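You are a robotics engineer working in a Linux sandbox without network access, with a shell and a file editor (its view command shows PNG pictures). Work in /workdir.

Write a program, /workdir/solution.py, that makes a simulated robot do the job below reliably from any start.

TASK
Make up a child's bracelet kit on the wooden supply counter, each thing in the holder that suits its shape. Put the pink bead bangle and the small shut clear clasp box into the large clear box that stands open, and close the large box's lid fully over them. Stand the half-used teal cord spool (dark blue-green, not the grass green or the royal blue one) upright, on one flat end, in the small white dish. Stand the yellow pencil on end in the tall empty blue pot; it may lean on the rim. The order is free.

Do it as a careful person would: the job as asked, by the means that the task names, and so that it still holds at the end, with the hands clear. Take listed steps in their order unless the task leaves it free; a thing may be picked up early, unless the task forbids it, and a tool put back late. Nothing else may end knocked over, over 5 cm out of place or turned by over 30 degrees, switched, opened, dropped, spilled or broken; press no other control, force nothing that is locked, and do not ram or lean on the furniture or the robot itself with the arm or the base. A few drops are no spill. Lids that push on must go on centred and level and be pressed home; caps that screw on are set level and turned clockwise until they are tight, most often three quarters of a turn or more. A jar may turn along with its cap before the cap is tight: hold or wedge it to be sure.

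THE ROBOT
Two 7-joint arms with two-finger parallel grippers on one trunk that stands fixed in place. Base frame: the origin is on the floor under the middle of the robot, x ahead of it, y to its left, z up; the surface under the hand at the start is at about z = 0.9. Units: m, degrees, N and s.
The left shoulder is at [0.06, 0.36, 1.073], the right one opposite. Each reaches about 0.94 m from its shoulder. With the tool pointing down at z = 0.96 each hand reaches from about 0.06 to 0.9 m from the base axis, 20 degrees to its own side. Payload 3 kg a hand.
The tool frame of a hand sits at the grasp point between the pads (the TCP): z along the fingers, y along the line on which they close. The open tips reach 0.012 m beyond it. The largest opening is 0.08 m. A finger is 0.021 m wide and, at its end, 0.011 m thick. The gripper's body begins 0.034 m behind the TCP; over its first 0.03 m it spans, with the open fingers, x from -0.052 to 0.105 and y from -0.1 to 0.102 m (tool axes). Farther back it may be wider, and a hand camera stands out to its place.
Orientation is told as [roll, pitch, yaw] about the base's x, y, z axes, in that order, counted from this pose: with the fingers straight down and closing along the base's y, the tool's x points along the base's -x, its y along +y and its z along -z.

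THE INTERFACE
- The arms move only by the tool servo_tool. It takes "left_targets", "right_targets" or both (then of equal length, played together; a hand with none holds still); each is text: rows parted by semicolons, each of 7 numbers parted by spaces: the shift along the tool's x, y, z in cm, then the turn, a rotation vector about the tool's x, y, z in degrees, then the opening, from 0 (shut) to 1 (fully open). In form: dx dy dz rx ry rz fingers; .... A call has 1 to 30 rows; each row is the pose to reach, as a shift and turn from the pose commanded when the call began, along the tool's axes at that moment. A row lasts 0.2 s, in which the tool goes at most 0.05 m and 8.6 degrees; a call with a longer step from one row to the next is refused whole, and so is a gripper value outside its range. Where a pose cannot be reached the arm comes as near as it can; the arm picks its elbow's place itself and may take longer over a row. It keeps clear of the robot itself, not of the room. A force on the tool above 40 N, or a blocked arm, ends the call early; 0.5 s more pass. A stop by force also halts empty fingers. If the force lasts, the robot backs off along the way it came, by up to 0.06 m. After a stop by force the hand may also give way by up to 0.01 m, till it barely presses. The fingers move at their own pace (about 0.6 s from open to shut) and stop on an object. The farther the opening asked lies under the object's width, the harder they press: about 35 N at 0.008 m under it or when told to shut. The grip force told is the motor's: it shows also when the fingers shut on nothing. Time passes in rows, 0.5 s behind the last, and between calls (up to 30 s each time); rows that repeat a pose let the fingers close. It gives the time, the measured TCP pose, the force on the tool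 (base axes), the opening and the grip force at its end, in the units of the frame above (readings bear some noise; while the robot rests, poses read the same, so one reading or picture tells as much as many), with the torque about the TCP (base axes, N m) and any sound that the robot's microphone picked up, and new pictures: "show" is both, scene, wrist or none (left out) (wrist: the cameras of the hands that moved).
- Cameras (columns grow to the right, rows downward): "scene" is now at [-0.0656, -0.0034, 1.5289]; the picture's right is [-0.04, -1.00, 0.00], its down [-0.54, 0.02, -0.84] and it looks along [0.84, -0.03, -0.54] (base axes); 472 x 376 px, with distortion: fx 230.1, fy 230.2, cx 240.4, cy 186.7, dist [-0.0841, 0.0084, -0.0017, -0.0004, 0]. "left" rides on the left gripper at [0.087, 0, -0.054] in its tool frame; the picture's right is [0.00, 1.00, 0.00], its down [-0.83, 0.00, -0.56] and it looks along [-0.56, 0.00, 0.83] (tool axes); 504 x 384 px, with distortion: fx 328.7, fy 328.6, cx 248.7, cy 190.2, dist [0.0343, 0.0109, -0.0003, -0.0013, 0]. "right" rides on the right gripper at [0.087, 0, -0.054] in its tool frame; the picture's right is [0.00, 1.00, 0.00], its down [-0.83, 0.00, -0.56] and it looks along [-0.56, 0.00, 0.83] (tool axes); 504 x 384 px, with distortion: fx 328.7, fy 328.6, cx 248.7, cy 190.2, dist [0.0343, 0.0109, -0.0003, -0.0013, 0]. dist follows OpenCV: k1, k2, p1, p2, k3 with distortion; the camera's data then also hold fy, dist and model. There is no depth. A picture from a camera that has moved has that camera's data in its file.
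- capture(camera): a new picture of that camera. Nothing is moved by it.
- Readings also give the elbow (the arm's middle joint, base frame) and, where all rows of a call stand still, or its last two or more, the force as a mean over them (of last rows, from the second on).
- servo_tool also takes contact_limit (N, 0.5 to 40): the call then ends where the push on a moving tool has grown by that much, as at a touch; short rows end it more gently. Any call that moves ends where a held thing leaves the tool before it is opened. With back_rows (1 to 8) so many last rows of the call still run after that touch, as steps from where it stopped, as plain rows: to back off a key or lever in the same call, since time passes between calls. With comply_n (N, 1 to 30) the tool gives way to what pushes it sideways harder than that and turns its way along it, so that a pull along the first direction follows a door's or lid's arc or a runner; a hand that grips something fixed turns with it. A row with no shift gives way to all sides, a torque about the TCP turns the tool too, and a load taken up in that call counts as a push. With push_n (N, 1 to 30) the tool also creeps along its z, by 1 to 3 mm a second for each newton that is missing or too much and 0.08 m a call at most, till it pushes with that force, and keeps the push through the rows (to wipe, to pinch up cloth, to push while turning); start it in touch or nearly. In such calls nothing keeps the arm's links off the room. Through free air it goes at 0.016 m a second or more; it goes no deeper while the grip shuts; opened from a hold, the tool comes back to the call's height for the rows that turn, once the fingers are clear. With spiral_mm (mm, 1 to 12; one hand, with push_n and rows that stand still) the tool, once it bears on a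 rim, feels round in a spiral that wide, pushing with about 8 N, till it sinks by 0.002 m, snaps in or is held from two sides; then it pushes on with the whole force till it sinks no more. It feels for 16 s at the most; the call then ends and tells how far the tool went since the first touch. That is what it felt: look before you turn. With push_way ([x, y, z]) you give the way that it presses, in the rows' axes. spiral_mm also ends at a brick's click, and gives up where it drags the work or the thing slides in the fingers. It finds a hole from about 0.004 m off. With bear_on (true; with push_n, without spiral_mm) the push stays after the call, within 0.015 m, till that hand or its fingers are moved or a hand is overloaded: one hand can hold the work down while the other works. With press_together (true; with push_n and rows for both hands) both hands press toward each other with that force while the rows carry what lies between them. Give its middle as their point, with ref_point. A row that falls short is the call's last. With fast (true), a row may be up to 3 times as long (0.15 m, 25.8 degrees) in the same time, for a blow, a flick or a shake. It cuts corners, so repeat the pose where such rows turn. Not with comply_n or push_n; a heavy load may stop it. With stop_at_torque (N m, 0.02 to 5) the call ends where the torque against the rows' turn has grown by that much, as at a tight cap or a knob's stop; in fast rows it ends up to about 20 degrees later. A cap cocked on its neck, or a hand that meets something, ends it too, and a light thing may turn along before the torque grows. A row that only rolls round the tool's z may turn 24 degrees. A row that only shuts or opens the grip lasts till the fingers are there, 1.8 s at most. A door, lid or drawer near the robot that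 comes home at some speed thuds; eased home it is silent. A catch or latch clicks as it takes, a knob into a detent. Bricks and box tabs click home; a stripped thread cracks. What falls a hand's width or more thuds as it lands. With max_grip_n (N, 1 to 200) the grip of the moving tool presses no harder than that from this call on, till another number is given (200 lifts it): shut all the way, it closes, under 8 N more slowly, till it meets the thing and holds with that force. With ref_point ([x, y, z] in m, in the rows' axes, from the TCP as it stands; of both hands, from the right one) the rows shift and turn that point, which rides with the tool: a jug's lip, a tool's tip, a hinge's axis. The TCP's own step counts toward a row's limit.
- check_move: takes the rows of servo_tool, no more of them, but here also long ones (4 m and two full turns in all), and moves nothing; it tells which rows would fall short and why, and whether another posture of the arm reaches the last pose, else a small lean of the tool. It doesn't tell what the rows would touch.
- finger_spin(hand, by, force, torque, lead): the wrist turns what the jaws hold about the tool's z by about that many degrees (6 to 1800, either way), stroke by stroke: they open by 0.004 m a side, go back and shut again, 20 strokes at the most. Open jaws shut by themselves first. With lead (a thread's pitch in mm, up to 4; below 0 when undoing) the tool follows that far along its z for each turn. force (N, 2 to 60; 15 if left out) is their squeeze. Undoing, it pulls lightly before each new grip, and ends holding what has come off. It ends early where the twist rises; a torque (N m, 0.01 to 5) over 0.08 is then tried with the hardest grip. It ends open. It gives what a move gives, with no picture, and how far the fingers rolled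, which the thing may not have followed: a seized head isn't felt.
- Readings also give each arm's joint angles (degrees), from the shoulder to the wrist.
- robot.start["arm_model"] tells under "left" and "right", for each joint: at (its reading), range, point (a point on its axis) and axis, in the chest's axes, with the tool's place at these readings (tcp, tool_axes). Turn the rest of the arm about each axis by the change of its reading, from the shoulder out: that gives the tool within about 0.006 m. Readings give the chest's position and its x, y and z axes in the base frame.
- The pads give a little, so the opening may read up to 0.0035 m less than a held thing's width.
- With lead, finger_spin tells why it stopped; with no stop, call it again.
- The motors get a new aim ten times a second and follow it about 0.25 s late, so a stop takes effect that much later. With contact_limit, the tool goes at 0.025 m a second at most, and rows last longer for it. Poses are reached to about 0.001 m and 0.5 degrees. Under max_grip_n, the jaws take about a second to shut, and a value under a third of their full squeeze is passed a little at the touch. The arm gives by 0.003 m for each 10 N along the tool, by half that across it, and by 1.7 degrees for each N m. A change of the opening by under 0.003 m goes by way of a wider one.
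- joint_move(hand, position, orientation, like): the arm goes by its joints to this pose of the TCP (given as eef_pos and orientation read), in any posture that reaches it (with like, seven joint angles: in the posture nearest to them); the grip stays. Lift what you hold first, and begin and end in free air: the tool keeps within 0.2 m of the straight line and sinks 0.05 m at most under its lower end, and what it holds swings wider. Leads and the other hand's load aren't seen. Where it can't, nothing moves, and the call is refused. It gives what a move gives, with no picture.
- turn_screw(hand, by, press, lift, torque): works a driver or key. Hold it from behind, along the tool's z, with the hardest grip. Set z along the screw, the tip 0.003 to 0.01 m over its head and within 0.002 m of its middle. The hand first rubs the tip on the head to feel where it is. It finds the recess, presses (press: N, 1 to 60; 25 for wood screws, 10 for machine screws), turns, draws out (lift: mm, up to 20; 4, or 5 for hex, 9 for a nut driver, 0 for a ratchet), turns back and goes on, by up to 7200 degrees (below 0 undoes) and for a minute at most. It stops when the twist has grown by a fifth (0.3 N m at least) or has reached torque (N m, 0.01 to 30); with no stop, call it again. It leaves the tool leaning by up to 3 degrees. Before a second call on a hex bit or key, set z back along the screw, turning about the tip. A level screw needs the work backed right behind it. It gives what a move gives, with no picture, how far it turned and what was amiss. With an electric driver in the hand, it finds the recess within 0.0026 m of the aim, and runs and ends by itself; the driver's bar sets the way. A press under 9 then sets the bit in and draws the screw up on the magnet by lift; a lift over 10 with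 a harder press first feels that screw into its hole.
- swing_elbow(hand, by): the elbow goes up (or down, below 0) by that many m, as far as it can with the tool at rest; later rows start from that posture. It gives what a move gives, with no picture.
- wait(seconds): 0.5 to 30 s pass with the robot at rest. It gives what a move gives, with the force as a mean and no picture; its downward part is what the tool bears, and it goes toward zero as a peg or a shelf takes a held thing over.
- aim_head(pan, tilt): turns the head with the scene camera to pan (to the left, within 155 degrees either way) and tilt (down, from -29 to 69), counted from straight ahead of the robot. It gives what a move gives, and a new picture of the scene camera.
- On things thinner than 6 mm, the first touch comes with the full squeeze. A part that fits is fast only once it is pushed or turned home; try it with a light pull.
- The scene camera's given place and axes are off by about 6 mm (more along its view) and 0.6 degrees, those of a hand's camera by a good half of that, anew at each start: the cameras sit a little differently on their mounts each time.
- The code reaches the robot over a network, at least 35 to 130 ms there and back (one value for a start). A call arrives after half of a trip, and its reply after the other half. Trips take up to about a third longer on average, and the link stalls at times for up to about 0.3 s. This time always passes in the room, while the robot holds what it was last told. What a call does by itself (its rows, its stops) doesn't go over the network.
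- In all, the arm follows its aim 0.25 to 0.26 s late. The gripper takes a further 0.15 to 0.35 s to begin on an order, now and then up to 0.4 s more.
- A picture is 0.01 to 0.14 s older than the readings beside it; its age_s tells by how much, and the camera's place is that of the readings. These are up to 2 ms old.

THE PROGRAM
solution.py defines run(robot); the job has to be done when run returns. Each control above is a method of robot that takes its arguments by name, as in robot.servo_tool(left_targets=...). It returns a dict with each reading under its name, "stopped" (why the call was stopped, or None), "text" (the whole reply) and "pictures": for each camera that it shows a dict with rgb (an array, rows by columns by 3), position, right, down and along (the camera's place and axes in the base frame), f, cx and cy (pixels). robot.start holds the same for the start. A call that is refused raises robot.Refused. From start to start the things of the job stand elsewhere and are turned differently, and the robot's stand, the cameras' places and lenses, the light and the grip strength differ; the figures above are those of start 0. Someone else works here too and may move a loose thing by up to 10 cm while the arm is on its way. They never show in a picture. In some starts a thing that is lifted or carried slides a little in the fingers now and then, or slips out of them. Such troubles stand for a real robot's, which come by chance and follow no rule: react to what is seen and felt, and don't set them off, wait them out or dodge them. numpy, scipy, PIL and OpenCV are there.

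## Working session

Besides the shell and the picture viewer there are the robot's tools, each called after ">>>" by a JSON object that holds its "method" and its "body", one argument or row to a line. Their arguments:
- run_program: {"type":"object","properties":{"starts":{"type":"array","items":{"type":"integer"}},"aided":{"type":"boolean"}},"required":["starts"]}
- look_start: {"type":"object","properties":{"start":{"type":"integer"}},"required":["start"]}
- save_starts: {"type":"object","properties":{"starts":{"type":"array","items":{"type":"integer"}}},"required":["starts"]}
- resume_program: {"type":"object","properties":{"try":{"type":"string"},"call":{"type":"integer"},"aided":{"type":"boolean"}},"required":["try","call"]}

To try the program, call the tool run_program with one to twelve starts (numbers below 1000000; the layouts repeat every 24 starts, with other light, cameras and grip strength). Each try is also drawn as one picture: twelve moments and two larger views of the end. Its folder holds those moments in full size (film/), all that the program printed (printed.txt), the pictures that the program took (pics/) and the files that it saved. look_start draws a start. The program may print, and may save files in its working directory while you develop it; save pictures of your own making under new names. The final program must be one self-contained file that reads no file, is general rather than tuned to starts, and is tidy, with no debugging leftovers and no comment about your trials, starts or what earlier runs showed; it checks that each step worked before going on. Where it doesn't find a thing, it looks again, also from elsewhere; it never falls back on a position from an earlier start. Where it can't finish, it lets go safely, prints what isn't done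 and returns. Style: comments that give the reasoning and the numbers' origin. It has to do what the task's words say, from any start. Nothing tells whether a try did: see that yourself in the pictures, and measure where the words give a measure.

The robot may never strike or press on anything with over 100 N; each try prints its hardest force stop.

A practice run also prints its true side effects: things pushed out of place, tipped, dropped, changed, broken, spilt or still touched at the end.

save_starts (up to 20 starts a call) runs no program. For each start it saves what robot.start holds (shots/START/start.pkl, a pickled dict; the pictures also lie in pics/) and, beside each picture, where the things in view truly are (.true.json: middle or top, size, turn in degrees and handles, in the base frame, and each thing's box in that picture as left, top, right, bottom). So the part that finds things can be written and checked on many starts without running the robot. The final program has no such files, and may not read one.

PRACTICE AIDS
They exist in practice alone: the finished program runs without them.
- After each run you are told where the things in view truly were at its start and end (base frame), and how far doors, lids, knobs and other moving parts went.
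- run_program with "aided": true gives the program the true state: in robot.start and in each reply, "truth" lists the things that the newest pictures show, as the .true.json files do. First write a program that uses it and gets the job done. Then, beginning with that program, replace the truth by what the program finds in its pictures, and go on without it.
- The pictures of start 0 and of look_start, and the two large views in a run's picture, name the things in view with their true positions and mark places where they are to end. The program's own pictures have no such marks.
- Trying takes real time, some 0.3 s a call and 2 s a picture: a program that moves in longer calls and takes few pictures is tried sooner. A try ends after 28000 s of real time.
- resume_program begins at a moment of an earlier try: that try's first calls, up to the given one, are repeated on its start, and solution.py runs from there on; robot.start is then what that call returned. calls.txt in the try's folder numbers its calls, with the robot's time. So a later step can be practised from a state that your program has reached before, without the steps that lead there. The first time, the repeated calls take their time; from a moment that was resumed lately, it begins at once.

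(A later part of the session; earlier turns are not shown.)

```bash
cd /workdir; cat src/3_arm.py src/4_sight.py
```

```text
# ------------------------------------------------------------------------------ the arm

# What a hand holds: the thing's own frame in the tool's frame, and its width between the pads.
Hold = namedtuple("Hold", "name frame width")


def hand_boxes(width):
    """The hand as boxes (low corner, high corner) in the tool's frame, the fingers first.

    Measured on side views: a finger is 12 mm thick over its pad and 26 mm at its root.
    """
    tip, root = width / 2 + 0.012, width / 2 + 0.026
    return np.array([[[-0.0105, -tip, -0.010], [0.0105, tip, TIP]],
                     [[-0.012, -root, -0.034], [0.012, root, -0.014]],
                     [[-0.024, -0.104, -0.125], [0.024, 0.104, -0.034]],     # body
                     [[-0.053, -0.020, -0.085], [0.0, 0.020, -0.042]],       # block on its back
                     [[0.0, -0.016, -0.100], [0.112, 0.016, -0.042]],        # camera and stalk
                     [[-0.040, -0.095, -0.160], [0.040, 0.095, -0.112]]])    # wrist's buttons


class Arm:
    """One arm: a rough model to rank poses by, and the calls that move it."""

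    def __init__(self, robot, side):
        self.robot, self.side = robot, side
        model = robot.start["arm_model"][side]
        joints, tcp = np.array(model["point"]), np.array(model["tcp"])
        along = np.array(model["tool_axes"])[2]
        self.shoulder = joints[0] + robot.start["chest position"]
        self.upper = np.linalg.norm(joints[3] - joints[0])
        self.fore = np.linalg.norm(joints[5] - joints[3])
        self.length = (tcp - joints[5]) @ along
        self.offset = np.linalg.norm(tcp - joints[5] - self.length * along)
        # The last joint's range, as the hand's yaw counted from the arm's own heading.
        self.twists = sorted(-np.sign(np.dot(model["axis"][6], along)) * np.array(model["range"][6]))
        self.home = np.array([0.34, np.copysign(0.42, self.shoulder[1]), TABLE + 0.35, 0, 0, 0])
        self.reading = robot.start
        self.aim = self.measured(0.0)            # the commanded pose, which rows count from
        self.opening = self.width
        self.hold = None
        self.trail = []                          # the way by which it last came

    # ---- model

    def heading(self, point):
        return np.degrees(np.arctan2(point[1] - self.shoulder[1], point[0] - self.shoulder[0]))

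    def poses(self, tool):
        """The poses for this frame of the tool: near the wrist's stops there are two."""
        pose = pose_of(tool, self.heading(tool.origin) + np.mean(self.twists))
        twist = pose[3] - self.heading(tool.origin)
        turns = [t for t in (0, 360, -360) if self.twists[0] - 30 < twist + t < self.twists[1] + 30]
        return [pose + [0, 0, 0, t, 0, 0] for t in turns]

    def skeleton(self, pose):
        """With the elbow up: the wrist's two joints, the elbow, the forearm's axis, spare reach."""
        z = axes(pose)[:, 2]
        head = pose[:3] - self.length * z
        forearm = unit(head - self.shoulder)
        for _ in range(2):
            wrist = head - self.offset * unit(forearm - (forearm @ z) * z)
            span = np.linalg.norm(wrist - self.shoulder)
            out = (wrist - self.shoulder) / span
            up = unit(UP - out[2] * out)
            a = (span ** 2 + self.upper ** 2 - self.fore ** 2) / (2 * span)
            elbow = self.shoulder + a * out + np.sqrt(max(self.upper ** 2 - a * a, 0)) * up
            # The elbow sits off the forearm's axis, which so points 12 degrees lower.
            chord = unit(wrist - elbow)
            forearm = unit(chord - 0.21 * unit(up - (up @ chord) * chord))
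        return head, wrist, elbow, forearm, self.upper + self.fore - span

    def strain(self, pose):
        """0 for an easy pose with the hand upright, more near the limits, infinite beyond them."""
        head, wrist, _, forearm, spare = self.skeleton(pose)
        tool, out = axes(pose), head - wrist
        twist = np.degrees(np.arctan2(-out @ tool[:, 1], -out @ tool[:, 0]))
        rough = pose[3] - self.heading(pose)
        twist = rough + wrap(twist - rough)
        over = max(self.twists[0] - twist, twist - self.twists[1])
        bend = np.degrees(np.arccos(np.clip(forearm @ tool[:, 2], -1, 1)))
        # A swing of the elbow makes up for some 25 degrees beyond the last joint's stop;
        # a wrist that is nearly straight would have to flip.
        if not 0.003 < spare < 0.45 or over > 25 or bend < 15:
            return np.inf
        return (2 * max(0, 1 - spare / 0.04) ** 2 + max(0, over + 15) / 15 + max(0, 40 - bend) / 25
                + np.hypot(*pose[4:]) / 60)

    def bars(self, pose):
        """The links as round bars; the forearm carries its wrist by a blade on its inner side."""
        head, wrist, elbow, forearm, _ = self.skeleton(pose)
        z = axes(pose)[:, 2]
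        side = np.copysign(0.075, -self.shoulder[1]) * unit(np.cross(forearm, z))
        return [(pose[:3] - 0.15 * z, pose[:3] - 0.25 * z, 0.048), (head, wrist, 0.056), (wrist, elbow, 0.06),
                (wrist + side, wrist + side - 0.2 * forearm, 0.05)]

    def clearance(self, pose, cloud, width, hold=None, fingers=True):
        """The least distance of hand, wrist, forearm and held thing from a cloud of points.

        The counter counts for all but the fingers and the held thing, which have to touch it.
        """
        tool, boxes = frame_of(pose), hand_boxes(width)
        middle, half = boxes.mean(1), (boxes[:, 1] - boxes[:, 0]) / 2
        heights = pose[2] + middle @ tool.axes[2] - half @ np.abs(tool.axes[2]) - TABLE
        least = heights[2:].min() if heights[0] > -0.002 else heights[0]
        local = tool.local(cloud)
        local = local[np.einsum("ij,ij->i", local, local) < 0.25 ** 2]
        if len(local):
            first = 0 if fingers else 2
            gaps = np.maximum(np.abs(local[:, None] - middle[first:]) - half[first:], 0)
            least = min(least, np.sqrt(np.einsum("ijk,ijk->ij", gaps, gaps).min()))
            if hold:
                offsets = np.abs(hold.frame.local(local) - HALF[hold.name] * UP)
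                if hold.name in ROUND:
                    offsets[:, 0], offsets[:, 1] = np.hypot(offsets[:, 0], offsets[:, 1]), 0
                gaps = np.maximum(offsets - HALF[hold.name], 0)
                least = min(least, np.sqrt(np.einsum("ij,ij->i", gaps, gaps).min()))
        bars = self.bars(pose)
        tall = cloud[cloud[:, 2] > min(bars[0][0][2], bars[1][1][2]) - 0.11]
        for a, b, radius in bars:
            least = min(least, min(a[2], b[2]) - radius - TABLE)
            if len(tall):
                d = tall - a
                d = d - np.clip(d @ (b - a) / ((b - a) @ (b - a)), 0, 1)[:, None] * (b - a)
                least = min(least, np.sqrt(np.einsum("ij,ij->i", d, d).min()) - radius)
        return least

    def fingers(self):
        """The bodies that the hand's own camera cannot see through."""
        half = self.width / 2
        tip = corners((-0.0105, half - 0.002, -0.012), (0.007, half + 0.015, TIP))
        stem = np.vstack([corners((-0.0105, half + 0.008, -0.012), (0.007, half + 0.017, 0)),
                          corners((-0.012, half + 0.012, -0.04), (0.009, half + 0.03, -0.034))])
        return [self.tool.place(body * [1, side, 1]) for body in (tip, stem) for side in (1, -1)]

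    def bodies(self):
        """The bodies that the head's camera cannot see through."""
        ball = corners((-0.8,) * 3, (0.8,) * 3)
        return ([self.tool.place(corners(*box)) for box in hand_boxes(self.width)]
                + [np.vstack([a + radius * ball, b + radius * ball]) for a, b, radius in self.bars(self.aim)])

    # ---- readings and moves

    @property
    def width(self):
        return self.reading[self.side + "_grip_width"]

    @property
    def tool(self):
        turn = Rotation.from_euler("xyz", self.reading[self.side + "_orientation"], degrees=True)
        return Frame(np.array(self.reading[self.side + "_eef_pos"]), turn.as_matrix() @ DOWN)

    def measured(self, near_yaw):
        return pose_of(self.tool, near_yaw)

    def rows(self, poses):
        """The targets' text for these poses, counted from the commanded one."""
        start, turn, rows = frame_of(self.aim), np.zeros(3), []
        for pose in poses:
            # Past half a turn the vector has to grow on, not flip to the short way round.
            short = rotvec(start.axes.T @ axes(pose))
            turn = min(short, short - 360 * unit(short), key=lambda v, last=turn: np.linalg.norm(v - last))
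            rows.append([*(100 * start.local(pose[:3])), *turn, np.clip(self.opening / OPENING, 0, 1)])
        return {self.side + "_targets": "; ".join(" ".join(f"{v:.3f}" for v in row) for row in rows)}

    def reaches(self, poses):
        """Whether the robot's own check lets the arm run through these poses."""
        rows = [p for a, b in zip([self.aim] + poses, poses) for p in blend(a, b, 0.5, 45)]
        if len(rows) > 30:
            rows = [rows[i] for i in np.linspace(0, len(rows) - 1, 30).round().astype(int)]
        try:
            return "every row is in reach" in self.robot.check_move(**self.rows(rows))["text"]
        except self.robot.Refused:
            return False

    def move(self, poses, opening=None, stride=0.03, rest=1, **options):
        """Runs through the poses; tells whether it got to the last one.

        The arm follows 0.25 s late, so each pose is given twice, lest the corner be cut.
        """
        if opening is not None:
            self.opening = opening
        rows = []
        for a, b in zip([self.aim] + poses, poses):
            rows += blend(a, b, stride, 7.5) + [b]
        rows = rows[:-1] + rows[-1:] * rest
        # 22 rows stay under half a turn; a touch is best felt for in one call of up to 30.
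        calls = int(np.ceil(len(rows) / (30 if "contact_limit" in options else 22)))
        for part in np.array_split(np.array(rows), calls):
            self.reading = self.robot.servo_tool(**self.rows(part), **options)
            if self.reading["stopped"] or "out of reach" in self.reading["text"]:
                nearest = min([self.aim, *part], key=lambda pose: apart(self.measured(pose[3]), pose))
                self.aim = self.measured(nearest[3])
                return False
            # Readings scatter by 1 mm round the commanded pose: going half the way to
            # them keeps our count of it from drifting, without taking on their noise.
            self.aim = (part[-1] + self.measured(part[-1][3])) / 2
        return True

    def follow(self, way, opening=None):
        """Runs along a planned way, more gently with a load."""
        self.trail = [self.aim] + way[:-1]
        return self.move(way, opening, 0.025 if self.hold else 0.035)

    def feel(self, pose, force=3.0):
        """Creeps toward a pose; tells whether it met something on the way."""
        self.move([pose], stride=0.003, rest=0, contact_limit=force)
        return bool(self.reading["stopped"])

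    def grip(self, force):
        """Shuts in place; under a force limit the jaws need up to 1.4 s."""
        self.move([self.aim], 0.0, rest=7, max_grip_n=force)

    def set_fingers(self, opening):
        """Brings the empty fingers to an opening in place, and waits till they are there."""
        for _ in range(3):
            self.move([self.aim], opening, rest=3, max_grip_n=200)
            if abs(self.width - opening) < 0.003:
                break


# ----------------------------------------------------------------- where the things are

Shot = namedtuple("Shot", "picture side tool fingers load")
LANDMARKS = ("jar", "bottle", "lamp")     # tall things that are only to be kept clear of


def is_plain(found, least=0.8):
    """Whether a fit is the thing itself: other things and bare wood match by 0.7 at most."""
    return found.match >= least and found.shown > 0.5


def around(frame, reach):
    return frame.origin[:2] + [[-reach], [reach]]


class Sight:
    """Takes the pictures, and keeps where each thing was last seen."""

    def __init__(self, robot, arms):
        self.robot, self.arms = robot, arms
        self.at = {}                      # each thing's frame
        self.unsure = set()               # those that are no longer where they were seen
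        self.lid = None                   # how far the large box is open
        self.mounts = {arm.side: [] for arm in arms}
        self.head_shift = np.zeros(3)
        self.wood = np.zeros(ground(COUNTER).shape[:2], bool)

    # ---- pictures

    def shoot(self, arm):
        picture = self.robot.capture(camera=arm.side)["pictures"][arm.side]
        tool, mounts = arm.tool, self.mounts[arm.side]
        # A hand's camera sits some mm off its given place; its own fingertips show by how much.
        if len(mounts) < 5 and (arm.width > OPENING - 0.001 or not mounts):
            tips = fit([View(picture)], FINGERTIPS, tool, [0.013, 0.013, 0.013, 0, 0, 0])
            mounts.append(tips.frame.local(tool.origin))
        # The bangle and the pencil hide next to nothing.
        bulky = arm.hold and arm.hold.name in ("clasp", "spool")
        load = [(tool @ arm.hold.frame).place(hull(arm.hold.name))] if bulky else []
        return Shot(picture, arm.side, tool, arm.fingers(), load)

    def view(self, shot):
        return View(shot.picture, shot.fingers + shot.load, shot.tool.axes @ np.median(self.mounts[shot.side], 0))

    def head_view(self):
        picture = self.robot.capture(camera="scene")["pictures"]["scene"]
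        return View(picture, [body for arm in self.arms for body in arm.bodies()], self.head_shift)

    # ---- what is where

    def knows(self, name):
        return name in self.at and name not in self.unsure

    def is_in(self, name):
        """Whether a thing is in its holder as asked, by where the two were last seen."""
        if not (self.knows(name) and HOLDER[name] in self.at):
            return False
        inside = self.at[HOLDER[name]].inverse @ self.at[name]
        points = inside.place(hull(name))
        if name == "spool":
            return inside.tilt < 10 and np.hypot(*inside.origin[:2]) < 0.018
        if name == "pencil":
            return abs(inside.axes[2, 0]) > 0.6 and np.hypot(*points[points[:, 2].argmin(), :2]) < POT_FOOT_R + 0.01
        # Sight is good to 3 mm from close by, and to twice that from afar.
        return (np.abs(points[:, :2]) < BOX_INNER + 0.007).all() and points[:, 2].max() < BOX[2] + 0.002

    def is_bare(self, frame, radius):
        return self.wood[np.linalg.norm(ground(COUNTER) - frame.origin, axis=2) < radius].mean() > 0.98

    def note(self, name, frame):
        """Takes down a thing's place; what it holds has gone along with it."""
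        for content in HOLDER:
            if HOLDER[content] == name and self.is_in(content):
                self.at[content] = frame @ self.at[name].inverse @ self.at[content]
        self.at[name] = frame
        self.unsure.discard(name)

    def shape(self, name):
        return SHAPES[name] + (moved(LID, hinge(self.lid)) if name == "box" else [])

    # ---- finding

    def chart(self, shots):
        """Finds all things in pictures of the whole counter."""
        views, head = [self.view(shot) for shot in shots], self.head_view()
        value, seen = sum(view.sample(Part("wood", ground(COUNTER)), 0, 1) for view in views)
        self.wood = value > 0.4 * seen
        for name in LANDMARKS:
            # Keeping clear of a wrong place does less harm than knowing of none.
            if name not in self.at:
                self.at[name] = search(views + [head], SHAPES[name], COUNTER, YAWS.get(name, [0]))[0].frame
        for name in ("box", "dish", "pot", *HOLDER):
            if not self.is_settled(name):
                self.find(views, name, COUNTER)
        # The head's camera is the rougher one: it is set right on the pot, which it has to watch.
        if self.knows("pot"):
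            found = fit([head], SHAPES["pot"], self.at["pot"], [0.03, 0.03, 0, 0, 0, 0])
            if is_plain(found, 0.7):
                self.head_shift = self.head_shift + self.at["pot"].origin - found.frame.origin

    def is_settled(self, name):
        """Whether a thing is in its holder, where it was seen from closer by than a survey gets."""
        return name in HOLDER and self.is_in(name)

    def find(self, views, name, area):
        """Looks for a thing anywhere in an area; tells whether it was found."""
        for found, least in self.guesses(views, name, area):
            if is_plain(found, least) and found.shown > 0.7:
                self.note(name, self.hinged(views, found.frame) if name == "box" else found.frame)
                return True
        self.unsure.add(name)
        return False

    def track(self, views, name):
        """Renews a thing's place from views of where it was; tells whether they show it."""
        last = self.at[name]
        found = fit(views, self.shape(name), last, [0.02, 0.02, 0, 0, 0, 12 * (name in YAWS)])
        # Someone else may have moved it by up to 10 cm.
        if not is_plain(found):
            return self.find(views, name, around(last, 0.13))
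        self.note(name, found.frame)
        return True

    def guesses(self, views, name, area):
        """Yields fits of a thing, each with the match that it needs: the freer a fit, the more."""
        # Seen from one side, a pencil in the pot could pass for one that lies behind it.
        if name == "pencil" and self.is_pot_filled(views):
            yield self.standing(views), 0.85
            return
        fits = search(views, SHAPES[name], area, YAWS.get(name, [0]))
        yield from ((found, 0.8) for found in fits)
        if name == "spool":
            found = search(views, moved(LYING_SPOOL, ON_ITS_SIDE), area, range(0, 180, 15))[0]
            yield found._replace(frame=found.frame @ ON_ITS_SIDE), 0.85
        if name in HOLDER:
            # It may lean on something, by up to the height of the large box.
            reach = [0.025, 0.025, 0.018, 40, 40, 20 * (name in YAWS)]
            yield from ((fit(views, SHAPES[name], found.frame @ step(z=0.018), reach), 0.95) for found in fits[:2])

    def is_pot_filled(self, views):
        """Whether there is yellow within the pot's outline, where the counter is hidden."""
        pot = "pot" in self.at and fit(views, SHAPES["pot"], self.at["pot"], [0.015, 0.015, 0, 0, 0, 0])
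        if not (pot and is_plain(pot)):
            return False
        discs = moved([rings("yellow", np.tile(np.arange(0.004, 0.05, 0.004), 2), np.repeat([0.08, POT_H], 12), 60)], pot.frame)
        value, seen = sum(view.sample(discs[0], 0, 1) for view in views).sum(1)
        # Even seen end on, the pencil covers a two-hundredth of it.
        return value > 0.004 * seen

    def standing(self, views):
        """The best fit of the pencil with its foot in the pot and its shaft on the rim."""
        feet = np.vstack([circle(0.02, 0.004, 6), circle(0.038, 0.004, 12)])
        frames = []
        for foot, rim in itertools.product(feet, circle(POT_R - 0.006, POT_H, 48)):
            x, y, z = rim - foot
            turn = rot(z=np.degrees(np.arctan2(y, x))) @ rot(y=-np.degrees(np.arctan2(z, np.hypot(x, y))))
            frames.append(self.at["pot"] @ Frame(foot, turn))
        found = best_of(views, SHAFT, frames, 0.003)[1]
        return found._replace(frame=found.frame @ step(x=PENCIL_L / 2, z=-PENCIL_D / 2))

    def hinged(self, views, box):
        """The large box's frame turned so that the hinge is on its +y side."""
        both = [box, box @ step(yaw=180)]
        if self.lid is not None and self.lid < 90:
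            return min(both, key=lambda frame: abs(wrap(frame.yaw - self.at["box"].yaw)))
        # Only beyond upright does the lid stand open by itself.
        options = list(itertools.product(both, range(92, 132, 2)))
        box, self.lid = options[best_of(views, LID, [frame @ hinge(angle) for frame, angle in options], 0.003)[0]]
        return box

    def read_lid(self, views):
        """Renews the lid's angle; tells whether the views show the lid."""
        angles = [*range(0, 16, 2), *range(60, 172, 2)]
        k, found = best_of(views, LID, [self.at["box"] @ hinge(angle) for angle in angles], 0.003)
        if is_plain(found):
            self.lid = angles[k]
        return is_plain(found)

    def read_hold(self, arm, view):
        """Renews how the held thing sits: between the pads it can slide and turn."""
        hold, tool = arm.hold, arm.tool
        shape, error = moved(HELD[hold.name], hold.frame), 0.008 if hold.name == "pencil" else 0.002
        firm = fit([view], shape, tool, [error, error, error, 2, 2, 2])
        slid = fit([view], shape, tool, [0.012, error, 0.012, 4, 32, 4])
        # One camera tells depth poorly, so a slide is only believed where it fits clearly better.
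        if is_plain(slid) and slid.match > firm.match + 0.06:
            shift = tool.inverse @ slid.frame
            if hold.name == "pencil":
                shift = shift._replace(origin=np.zeros(3))      # that much is the head camera's own error
            arm.hold = hold._replace(frame=shift @ hold.frame)
```

```bash
cd /workdir; cat src/5_plan.py
```

```text
# ------------------------------------------------------------------- what is in the way

def tube(foot, top, height, base=0.0, centre=(0.0, 0.0), stretch=1.0):
    """Points about 1 cm apart on the wall of a round thing."""
    shares = np.linspace(0, 1, int(height / 0.014) + 2)
    count = int(2 * np.pi * max(foot, top) * max(stretch, 1) / 0.011) + 4
    return np.vstack([circle(foot + s * (top - foot), base + s * height, count, centre, stretch) for s in shares])


def plate(a, b, c):
    """Points about 1 cm apart on the rectangle with the corner a and its neighbours b and c."""
    a, b, c = np.array([a, b, c], float)
    u, v = (np.linspace(0, 1, int(np.linalg.norm(e - a) / 0.011) + 2) for e in (b, c))
    return (a + u[:, None, None] * (b - a) + v[None, :, None] * (c - a)).reshape(-1, 3)


def walls(x, y, z):
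    ends = [(-x, -y), (x, -y), (x, y), (-x, y)]
    return np.vstack([plate((*a, z), (*b, z), (*a, 0.008)) for a, b in zip(ends, ends[1:] + ends)])


def top_face(half):
    return plate(half * [-1, -1, 2], half * [1, -1, 2], half * [-1, 1, 2])


# Each thing as points in its own frame.  The lamp's shade hangs 0.195 m before its foot.
BODIES = {
    "box": walls(*BOX * [0.5, 0.5, 1]),
    "clasp": top_face(HALF["clasp"]),
    "bangle": circle(RING_R + 0.003, BEAD, 20),
    "spool": tube(SPOOL_R, SPOOL_R, SPOOL_H),
    "dish": tube(0.033, DISH_R, DISH_H),
    "pencil": top_face(HALF["pencil"]),
    "pot": tube(POT_FOOT_R, POT_R, POT_H),
    "jar": np.vstack([tube(0.038, 0.038, 0.102), circle(0.02, 0.102, 10)]),
    "bottle": np.vstack([tube(0.032, 0.032, 0.16, stretch=1.8), tube(0.022, 0.022, 0.11, 0.16, stretch=2.7)]),
    "lamp": np.vstack([tube(0.087, 0.08, 0.022), line((0, 0, 0.02), (0.03, 0, 0.28), 20),
                       line((0.03, 0, 0.28), (-0.14, 0, 0.42), 15), tube(0.075, 0.04, 0.16, 0.3, (-0.195, 0))]),
}
# The catch's tab stands out 8 mm from the inner side of the lid's free edge.
LID_BODY = np.vstack([plate((-BOX[0] / 2, 0, 0.003), (BOX[0] / 2, 0, 0.003), (-BOX[0] / 2, -BOX[1], 0.003)),
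                      line((-0.01, -BOX[1], -0.008), (0.01, -BOX[1], -0.008), 3)])
HEIGHTS = TABLE + np.array([0.0, 0.09, 0.125, 0.16, 0.2, 0.24, 0.29, 0.35])


def find_route(arm, start, end, cloud, width, hold=None, detours=0):
    """The lowest clear way between two poses, as a list of poses, or None.

    Low ways come first, so that a thing which slips has not far to fall.  Besides rising,
    a way may draw back toward the robot, which gives reach and leads round tall things.
    Where none of these is clear, so many random detours are tried.
    """
    ends = [(p, arm.clearance(p, cloud, width, hold) - 0.003) for p in (start, end)]

    def is_clear(pose):
        # 2.5 cm covers the errors of sight and of following; close by the ends less has to do.
        need = min(0.025, *(gap + 0.15 * apart(pose, p) for p, gap in ends))
        return ((apart(pose, start) < 0.04 or np.isfinite(arm.strain(pose)))
                and arm.clearance(pose, cloud, width, hold) >= need)

    @functools.cache
    def leg_is_clear(a, b):
        poses = blend(np.array(a), np.array(b), 0.025, 12)
        return all(map(is_clear, poses[::-4])) and all(map(is_clear, poses))

    def via(pose, height, back=0.0, ease=0.0):
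        turned = pose + ease * (start + end - 2 * pose)
        return np.array([max(pose[0] - back, min(pose[0], 0.55)), pose[1], max(pose[2], height), *turned[3:]])

    def ways():
        kinds = itertools.product(HEIGHTS, (0.0, 0.07, 0.15, 0.26), (0.0, 0.4), (False, True), (False, True))
        for height, back, ease, rise_first, sink_last in sorted(kinds, key=lambda k: k[0] + 0.4 * k[1] + 0.1 * k[2]):
            yield ([via(start, height)] * rise_first + [via(p, height, back, ease) for p in (start, end)]
                   + [via(end, height)] * sink_last + [end])
        random = np.random.default_rng(0)
        leaving, coming = [start], [end]
        for _ in range(detours):
            for poses in (leaving, coming):
                pose = poses[0] + random.normal([-0.05, 0, 0.08, 0, 0, 0], [0.07, 0.08, 0.06, 25, 12, 12])
                if leg_is_clear(tuple(poses[0]), tuple(pose)):
                    poses.append(pose)
        yield from ([a, b, end] for a, b in sorted(itertools.product(leaving, coming), key=lambda p: apart(*p))[:detours])

    for poses in ways():
        way = [b for a, b in zip([start] + poses, poses) if apart(a, b) > 1e-6] or [end]
        if all(leg_is_clear(tuple(a), tuple(b)) for a, b in zip([start] + way, way)):
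            return way
    return None


Option = namedtuple("Option", "cost arm poses extra", defaults=(None,))


def cheapest(options, cloud, width):
    """Yields the feasible options, the best first.

    The arm's strain and the want of room add to the cost.  As they only ever add, they are
    worked out for an option only when it has come to the front of the queue.
    """
    def crowding(arm, pose):
        # Sight is good to some 3 mm from close by.
        gap = arm.clearance(pose, cloud, width)
        return 4 * max(0, 1 - gap / 0.025) ** 2 if gap >= 0.004 else np.inf

    tests = [Arm.strain, crowding]
    queue = [(option.cost, number, 0) for number, option in enumerate(options)]
    heapq.heapify(queue)
    while queue:
        cost, number, passed = heapq.heappop(queue)
        option, worst = options[number], 0.0
        if passed == len(tests):
            yield option._replace(cost=cost)
            continue
        for pose in reversed(option.poses):
            worst = max(worst, tests[passed](option.arm, pose))
            if worst == np.inf:
                break
        else:
            heapq.heappush(queue, (cost + worst, number, passed + 1))


# ---------------------------------------------------------------------- grips and goals

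# How the thing will be held, the opening to come down with, and the squeeze.
Grip = namedtuple("Grip", "cost hold opening force")
# The frame at which a thing is to be let go, and the shift to where it comes in from.
Goal = namedtuple("Goal", "cost frame lift")


def pitched(yaw, pitch):
    """Tool axes with level pads; a pitch above 0 lowers the camera's side of the hand."""
    return rot(z=yaw) @ rot(y=-pitch) @ DOWN


def tip_height(pitch):
    """How high the grasp point is when a corner of the fingertips is 1 mm over the counter."""
    a = np.radians(abs(pitch))
    return TIP * np.cos(a) + FINGER_HALF * np.sin(a) + 0.001


def grips_for(name):
    """All the ways to take hold of a thing."""
    def grip(cost, point, yaw, pitch, width, opening, force):
        tool = Frame(np.array(point, float), pitched(yaw, pitch))
        return Grip(cost, Hold(name, tool.inverse, width), opening, force)

    if name == "clasp":
        # Across its width; only where that fails across its length, which leaves 6 mm a side.
        # 15 N hold it and do not spring its lid.
        for pitch in (0, 8, -8, 16, -16, 24, -24, -31, -38):
            for slide in (0, 0.012, -0.012):
                yield grip(40 * abs(slide), (slide, 0, tip_height(pitch)), 0, pitch, CLASP[1], 0.068, 15)
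            yield grip(1, (0, 0, tip_height(pitch)), 90, pitch, CLASP[0], OPENING, 15)
    elif name == "bangle":
        # One finger inside the ring and one outside: so it can be laid close to a wall.
        for pitch, side in itertools.product((0, 10, -10, 22, -22, -34), (1, -1)):
            yield grip(0, (0, side * RING_R, tip_height(pitch)), 0, pitch, BEAD, 0.036, 20)
    elif name == "spool":
        # By its upper flange, so that the fingers stay over the rim of the dish.  The steep
        # pitches serve for a spool that lies on its side.
        for pitch in (0, 12, -12, 22, -22, -32, -42, 45, -55):
            yield grip(0, (0, 0, SPOOL_H - 0.002), 0, pitch, 2 * SPOOL_R, OPENING, 20)
    else:
        # Near the end that will be on top, the fingers slanting toward the other one: the
        # hand then stays over the pot's rim and need not be laid flat.  The +x end goes down.
        for back, slant, side in itertools.product((0.06, 0.045), (0, 12, 24), (1, -1)):
            yield grip((24 - 2 * slant) / 30 + 20 * (0.06 - back), (-back, 0, tip_height(slant)),
                       90 - 90 * side, side * slant, PENCIL_D, 0.036, 25)


def likenesses(name):
    """The turns that leave a thing's outline as it is, with a cost for each."""
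    if name == "pencil":
        return [(0.0, step(yaw=180)), (0.8, step())]        # rather on its rubber than on its point
    spins = [step(yaw=yaw) for yaw in range(0, 360, 15 if name in ROUND else 180)]
    ends = [step(), Frame(SPOOL_H * UP, rot(x=180))] if name == "spool" else [step()]
    return [(0.0, end @ spin) for end in ends for spin in spins]


def box_goals(hold, box, free_end, floor):
    """Places in the large box: for the bangle toward its free end (+1 or -1 along x).

    The hand's long body has to run along the hinge, the camera away from the lid, and the
    fingers' thick roots need 3 cm to the end walls: so both grasp points lie near the
    middle, a little to the front.  A thing may land slightly tipped; it then settles.
    """
    x = free_end * (0.033 if hold.name == "bangle" else -0.008)
    for flip, skew, tip in itertools.product((90, -90), range(-21, 22, 7), range(-12, 13, 4)):
        lying = rot(x=tip) @ rot(z=flip + skew)
        tool = Frame(np.zeros(3), lying) @ hold.frame.inverse
        if tool.axes[1, 0] > -0.7 or (hold.name == "bangle" and tool.origin[0] * free_end > 0):
            continue
        low = (hull(hold.name) @ lying.T).min(0)
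        for spare, fall, cost in ((0.010, 0.0, 0.0), (0.006, 0.0, 0.3), (0.006, 0.01, 1.5), (0.014, 0.01, 1.5)):
            origin = np.array([x, spare - BOX_INNER[1] - low[1], floor + fall - low[2]])
            yield Goal(cost + abs(skew) / 14 + abs(tip) / 10, box @ Frame(origin, lying), (0.057 - floor - fall) * UP)


def pot_goals(hold, pot):
    """The pencil goes in over the pot's middle, and ends leaning 11 degrees, 6 mm short of the rim.

    Let go, it only nods onto the rim, and stands too steep for its foot to slide away.
    """
    for toward, spin in itertools.product(range(0, 360, 45), range(0, 360, 20)):
        side = pot @ step(yaw=toward)
        frame = (side @ Frame(np.array([0.026, 0, 0.004]), rot(y=11) @ rot(z=spin) @ rot(y=90))
                 @ step(x=-PENCIL_L / 2, z=-PENCIL_D / 2))
        if (frame @ hold.frame.inverse).axes[2, 2] < -0.09:
            yield Goal(0, frame, side.axes @ [-0.026, 0, POT_H + 0.02])


# ----------------------------------------------------------------------------- planning

# aside: the thing is only to be set down on the way.
Plan = namedtuple("Plan", "arm grip start pose aside")
WIDE = 126                                # the lid's hinge holds it up to 45 degrees off upright


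class Planner:
    """Works out the moves from what was last seen.  Each kind comes as a ranked choice."""

    def __init__(self, sight, arms):
        self.sight, self.at, self.arms = sight, sight.at, arms
        self.failed = []                  # poses at which a grip or a landing went wrong

    def cloud(self, without=(), lid=None):
        """Points on all that stands on the counter, the lid as it is or at a given angle."""
        without = [*without, *(arm.hold.name for arm in self.arms if arm.hold)]
        parts = [np.zeros((1, 3))] + [frame.place(BODIES[name]) for name, frame in self.at.items() if name not in without]
        if "box" in self.at and "lid" not in without:
            parts.append((self.at["box"] @ hinge(lid or self.sight.lid)).place(LID_BODY))
        return np.vstack(parts)

    def route(self, arm, pose, opening=0.0, detours=0):
        return find_route(arm, arm.aim, pose, self.cloud(), max(arm.width, opening), arm.hold, detours)

    def routed(self, options):
        """Yields those of the first options to whose first pose there is a clear way, with that way."""
        options = list(itertools.islice(options, 12))
        for count, detours in ((12, 0), (4, 100)):
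            for option in options[:count]:
                way = self.route(option.arm, option.poses[0], detours=detours)
                if way:
                    yield option, way

    def doubt(self, pose):
        """What went wrong once is tried another way first."""
        return sum(apart(pose, other) < 0.02 for other in self.failed)

    # ---- where things are to go

    def along_box(self, name):
        return self.at["box"].local(self.at[name].place(hull(name)))

    def free_end(self):
        """The end of the large box (+1 or -1 along its x) that is left for the bangle."""
        for name, sign in (("clasp", -1), ("bangle", 1)):
            if self.sight.is_in(name):
                return sign if self.along_box(name)[:, 0].mean() > 0 else -sign
        shoulder = min((arm.shoulder for arm in self.arms), key=lambda s: abs(s[1] - self.at["box"].origin[1]))
        return 1 if self.at["box"].local(shoulder)[0] > 0 else -1

    def room(self, name):
        """How far from the large box's middle a thing in it keeps, toward its own end."""
        return (self.along_box(name)[:, 0] * self.free_end() * (1 if name == "bangle" else -1)).min()

    def goals(self, hold):
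        holder = self.at[HOLDER[hold.name]]
        if hold.name == "spool":
            return [Goal(0, holder @ step(z=DISH_FLOOR, yaw=yaw), 0.075 * UP) for yaw in range(0, 360, 12)]
        if hold.name == "pencil":
            return list(pot_goals(hold, holder))
        # Where the other thing leaves no room, this one goes on top: 25 mm in all, in 34.
        other = "clasp" if hold.name == "bangle" else "bangle"
        crowded = self.sight.is_in(other) and self.room(other) < 0.019
        return list(box_goals(hold, holder, self.free_end(), BOX_FLOOR + crowded * 2 * HALF[other][2]))

    def stops(self, name):
        """Places to put a thing down on the way: on bare wood, in easy reach, well off all else."""
        others, holder, stops = self.cloud([name])[:, :2], self.at[HOLDER[name]], []
        for x, y in itertools.product(np.arange(0.5, 0.76, 0.04), np.arange(-0.44, 0.33, 0.04)):
            room = np.hypot(*(others - [x, y]).T).min()
            if room > HALF[name][0] + 0.035 and self.sight.is_bare(step(x, y, TABLE), HALF[name][0] + 0.03):
                stops.append((20 * max(0, 0.13 - room) + 4 * np.hypot(*(holder.origin[:2] - [x, y])), x, y))
        # Best turned as it is to lie in its holder.
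        return [Goal(cost + abs(wrap(turn, 180)) / 60, step(x, y, TABLE, holder.yaw + 90 + turn), 0.05 * UP)
                for cost, x, y in sorted(stops)[:8] for turn in range(0, 360, 30)]

    def landings(self, arm, hold, goals, aside=False, lid=None):
        """Yields the options to set a held thing down: the pose above and the pose of release."""
        options = [Option(goal.cost + self.doubt(pose), arm, [shifted(pose, goal.lift), pose])
                   for goal in goals for pose in arm.poses(goal.frame @ hold.frame.inverse)]
        # The fingers pass close over the dish's rim, but always the same way.
        cloud = self.cloud([hold.name] + ["dish"] * (hold.name == "spool" and not aside), lid)
        return cheapest(options, cloud, hold.width + 0.006)

    def lid_is_in_the_way(self):
        """Whether the hand would get into the large box much better with the lid wide open."""
        def cost(lid):
            return min((option.cost for grip in grips_for("bangle") for arm in self.arms for option in
                        itertools.islice(self.landings(arm, grip.hold, self.goals(grip.hold), lid=lid), 1)), default=99)
        return self.sight.lid < WIDE - 12 and cost(None) > cost(WIDE) + 1.2

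    # ---- whole moves

    def transfers(self, name, aside):
        """Yields plans to bring a thing to its holder or to a stop, each with all of its poses."""
        cloud, stops, pairs = self.cloud([name]), aside and self.stops(name), []
        frames = [(cost, self.at[name] @ turn) for cost, turn in likenesses(name)]
        for arm, grip in itertools.product(self.arms, grips_for(name)):
            tools = [(cost, frame @ grip.hold.frame.inverse) for cost, frame in frames]
            options = [Option(grip.cost + cost + short + self.doubt(pose), arm, [backed(pose, run_up), pose])
                       for cost, tool in tools if tool.axes[2, 2] < -0.5 for pose in arm.poses(tool)
                       for run_up, short in ((0.08, 0), (0.045, 1))]
            takes = list(itertools.islice(cheapest(options, cloud, grip.opening), 4))
            if takes:
                puts = self.landings(arm, grip.hold, stops if aside else self.goals(grip.hold), aside)
                for take, put in itertools.product(takes, itertools.islice(puts, 4)):
                    turning = abs(take.poses[1][3] - put.poses[1][3]) / 150 + abs(take.poses[1][3] - arm.aim[3]) / 500
                    pairs.append((take.cost + put.cost + turning, Plan(arm, grip, *take.poses, aside), put.poses))
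        pairs = [pair[1:] for pair in sorted(pairs, key=lambda pair: pair[0])]
        for count, detours in ((25, 0), (4, 100)):
            for plan, (above, pose) in pairs[:count]:
                hold, lifted = plan.grip.hold, shifted(plan.pose, 0.035 * UP)
                there = self.route(plan.arm, plan.start, plan.grip.opening, detours=detours)
                carry = there and find_route(plan.arm, lifted, above, cloud, hold.width, hold, detours)
                if carry:
                    yield plan, [*there, plan.pose, lifted, *carry, pose]

    def carries(self, arm, aside):
        """Ways to bring the held thing to its place, the nearer ones first."""
        goals = self.stops(arm.hold.name) if aside else self.goals(arm.hold)
        options = itertools.islice(self.landings(arm, arm.hold, goals, aside), 24)
        return self.routed(sorted(options, key=lambda option: option.cost + 4 * apart(option.poses[0], arm.aim)))

    def lookouts(self, arms, name, used):
        """Ways to bring a thing's last place into the middle of a hand camera's view.

        used: the places of the cameras that have looked already.
        """
        target, options = self.at[name].origin, []
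        # The fingers take up the picture's foot, so the thing is best 28 degrees off their line.
        for arm, distance, yaw, pitch in itertools.product(arms, (0.28, 0.36), range(0, 360, 30), (0, 20, 40, -15)):
            tool = pitched(yaw, pitch)
            camera = target - distance * tool @ rot(y=-28) @ UP
            for pose in arm.poses(Frame(camera - tool @ CAMERA, tool)):
                if all(np.linalg.norm(camera - other) > 0.14 for other in used):
                    options.append(Option(4 * apart(pose, arm.aim) + abs(pitch) / 40, arm, [pose]))
        return self.routed(cheapest(options, self.cloud(), OPENING))

    def shoves(self):
        """Ways to slide the clasp box to its end of the large box with the shut fingers."""
        box, end, options = self.at["box"], -self.free_end(), []
        # The fingers' side is 12 mm from their middle; they start 8 mm off and stop 3 mm early.
        start, stop = self.room("clasp") - 0.02, BOX_INNER[0] - CLASP[1] - 0.015
        y = self.along_box("clasp")[:, 1].mean()
        for arm, pitch, roll, skew, side in itertools.product(self.arms, range(-40, 25, 8), (0, 7, 14), (0, 10, -10), (0, -0.008)):
            tool = Frame(np.array([end * start, y + side, BOX_FLOOR + 0.003 + tip_height(pitch)]),
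                         rot(y=-end * roll) @ pitched(90 + skew, pitch))
            for pose in arm.poses(box @ tool):
                poses = [shifted(pose, 0.045 * UP), pose, shifted(pose, end * (stop - start) * box.axes[:, 0])]
                options.append(Option(abs(skew) / 10 + 100 * abs(side) + 4 * apart(pose, arm.aim), arm, poses))
        return self.routed(cheapest(options, self.cloud(["clasp"]), 0.0))

    def swings(self, angle):
        """Ways to push the lid round to an angle with the shut fingers, near its free edge.

        The poses are: above, beside the lid, and along its arc.
        """
        box, lid, options = self.at["box"], self.sight.lid, []
        side = -1 if angle == WIDE else 1
        lids = [box @ hinge(a) for a in np.linspace(lid, angle, int(abs(lid - angle) / 12) + 2)]
        for x, radius in itertools.product((0, 0.035, -0.035, 0.06, -0.06), (0.092, 0.1)):
            # The lid's face is 4 mm off its hinge, and the fingers' side 12 mm off their middle.
            tips = [frame.place([x, -radius, 0.002 + side * gap]) for frame, gap in zip(lids[:1] + lids, [0.032] + [0.014] * len(lids))]
            for arm, lean, yaw in itertools.product(self.arms, (0, 12, 24, 34, 44, 56), range(0, 360, 20)):
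                tool = rot(z=arm.heading(box.origin)) @ rot(y=-lean) @ rot(z=yaw) @ DOWN
                for first in arm.poses(Frame(tips[0] - TIP * tool[:, 2], tool)):
                    arc = [shifted(first, tip - tips[0]) for tip in tips]
                    cost = lean / 30 + 15 * abs(x) + 70 * radius + abs(first[3] - arm.aim[3]) / 200 + self.doubt(first)
                    options.append(Option(cost, arm, [backed(first, 0.035), first, arc[len(arc) // 2], arc[-1]], arc))
        points = [frame.place(LID_BODY) for frame in lids[:1] + lids]

        def is_neat(arm, arc):
            """The fingers come in clear of the lid, and nothing else touches it as it turns."""
            return (min(arm.clearance(backed(arc[0], by), points[0], 0.0) for by in (0, 0.018)) > 0.004
                    and all(arm.clearance(pose, near, 0.0, fingers=False) > 0.006 for pose, near in zip(arc, points)))

        return self.routed(option._replace(poses=option.poses[:1] + option.extra)
                           for option in cheapest(options, self.cloud(["lid"]), 0.0) if is_neat(option.arm, option.extra))
```

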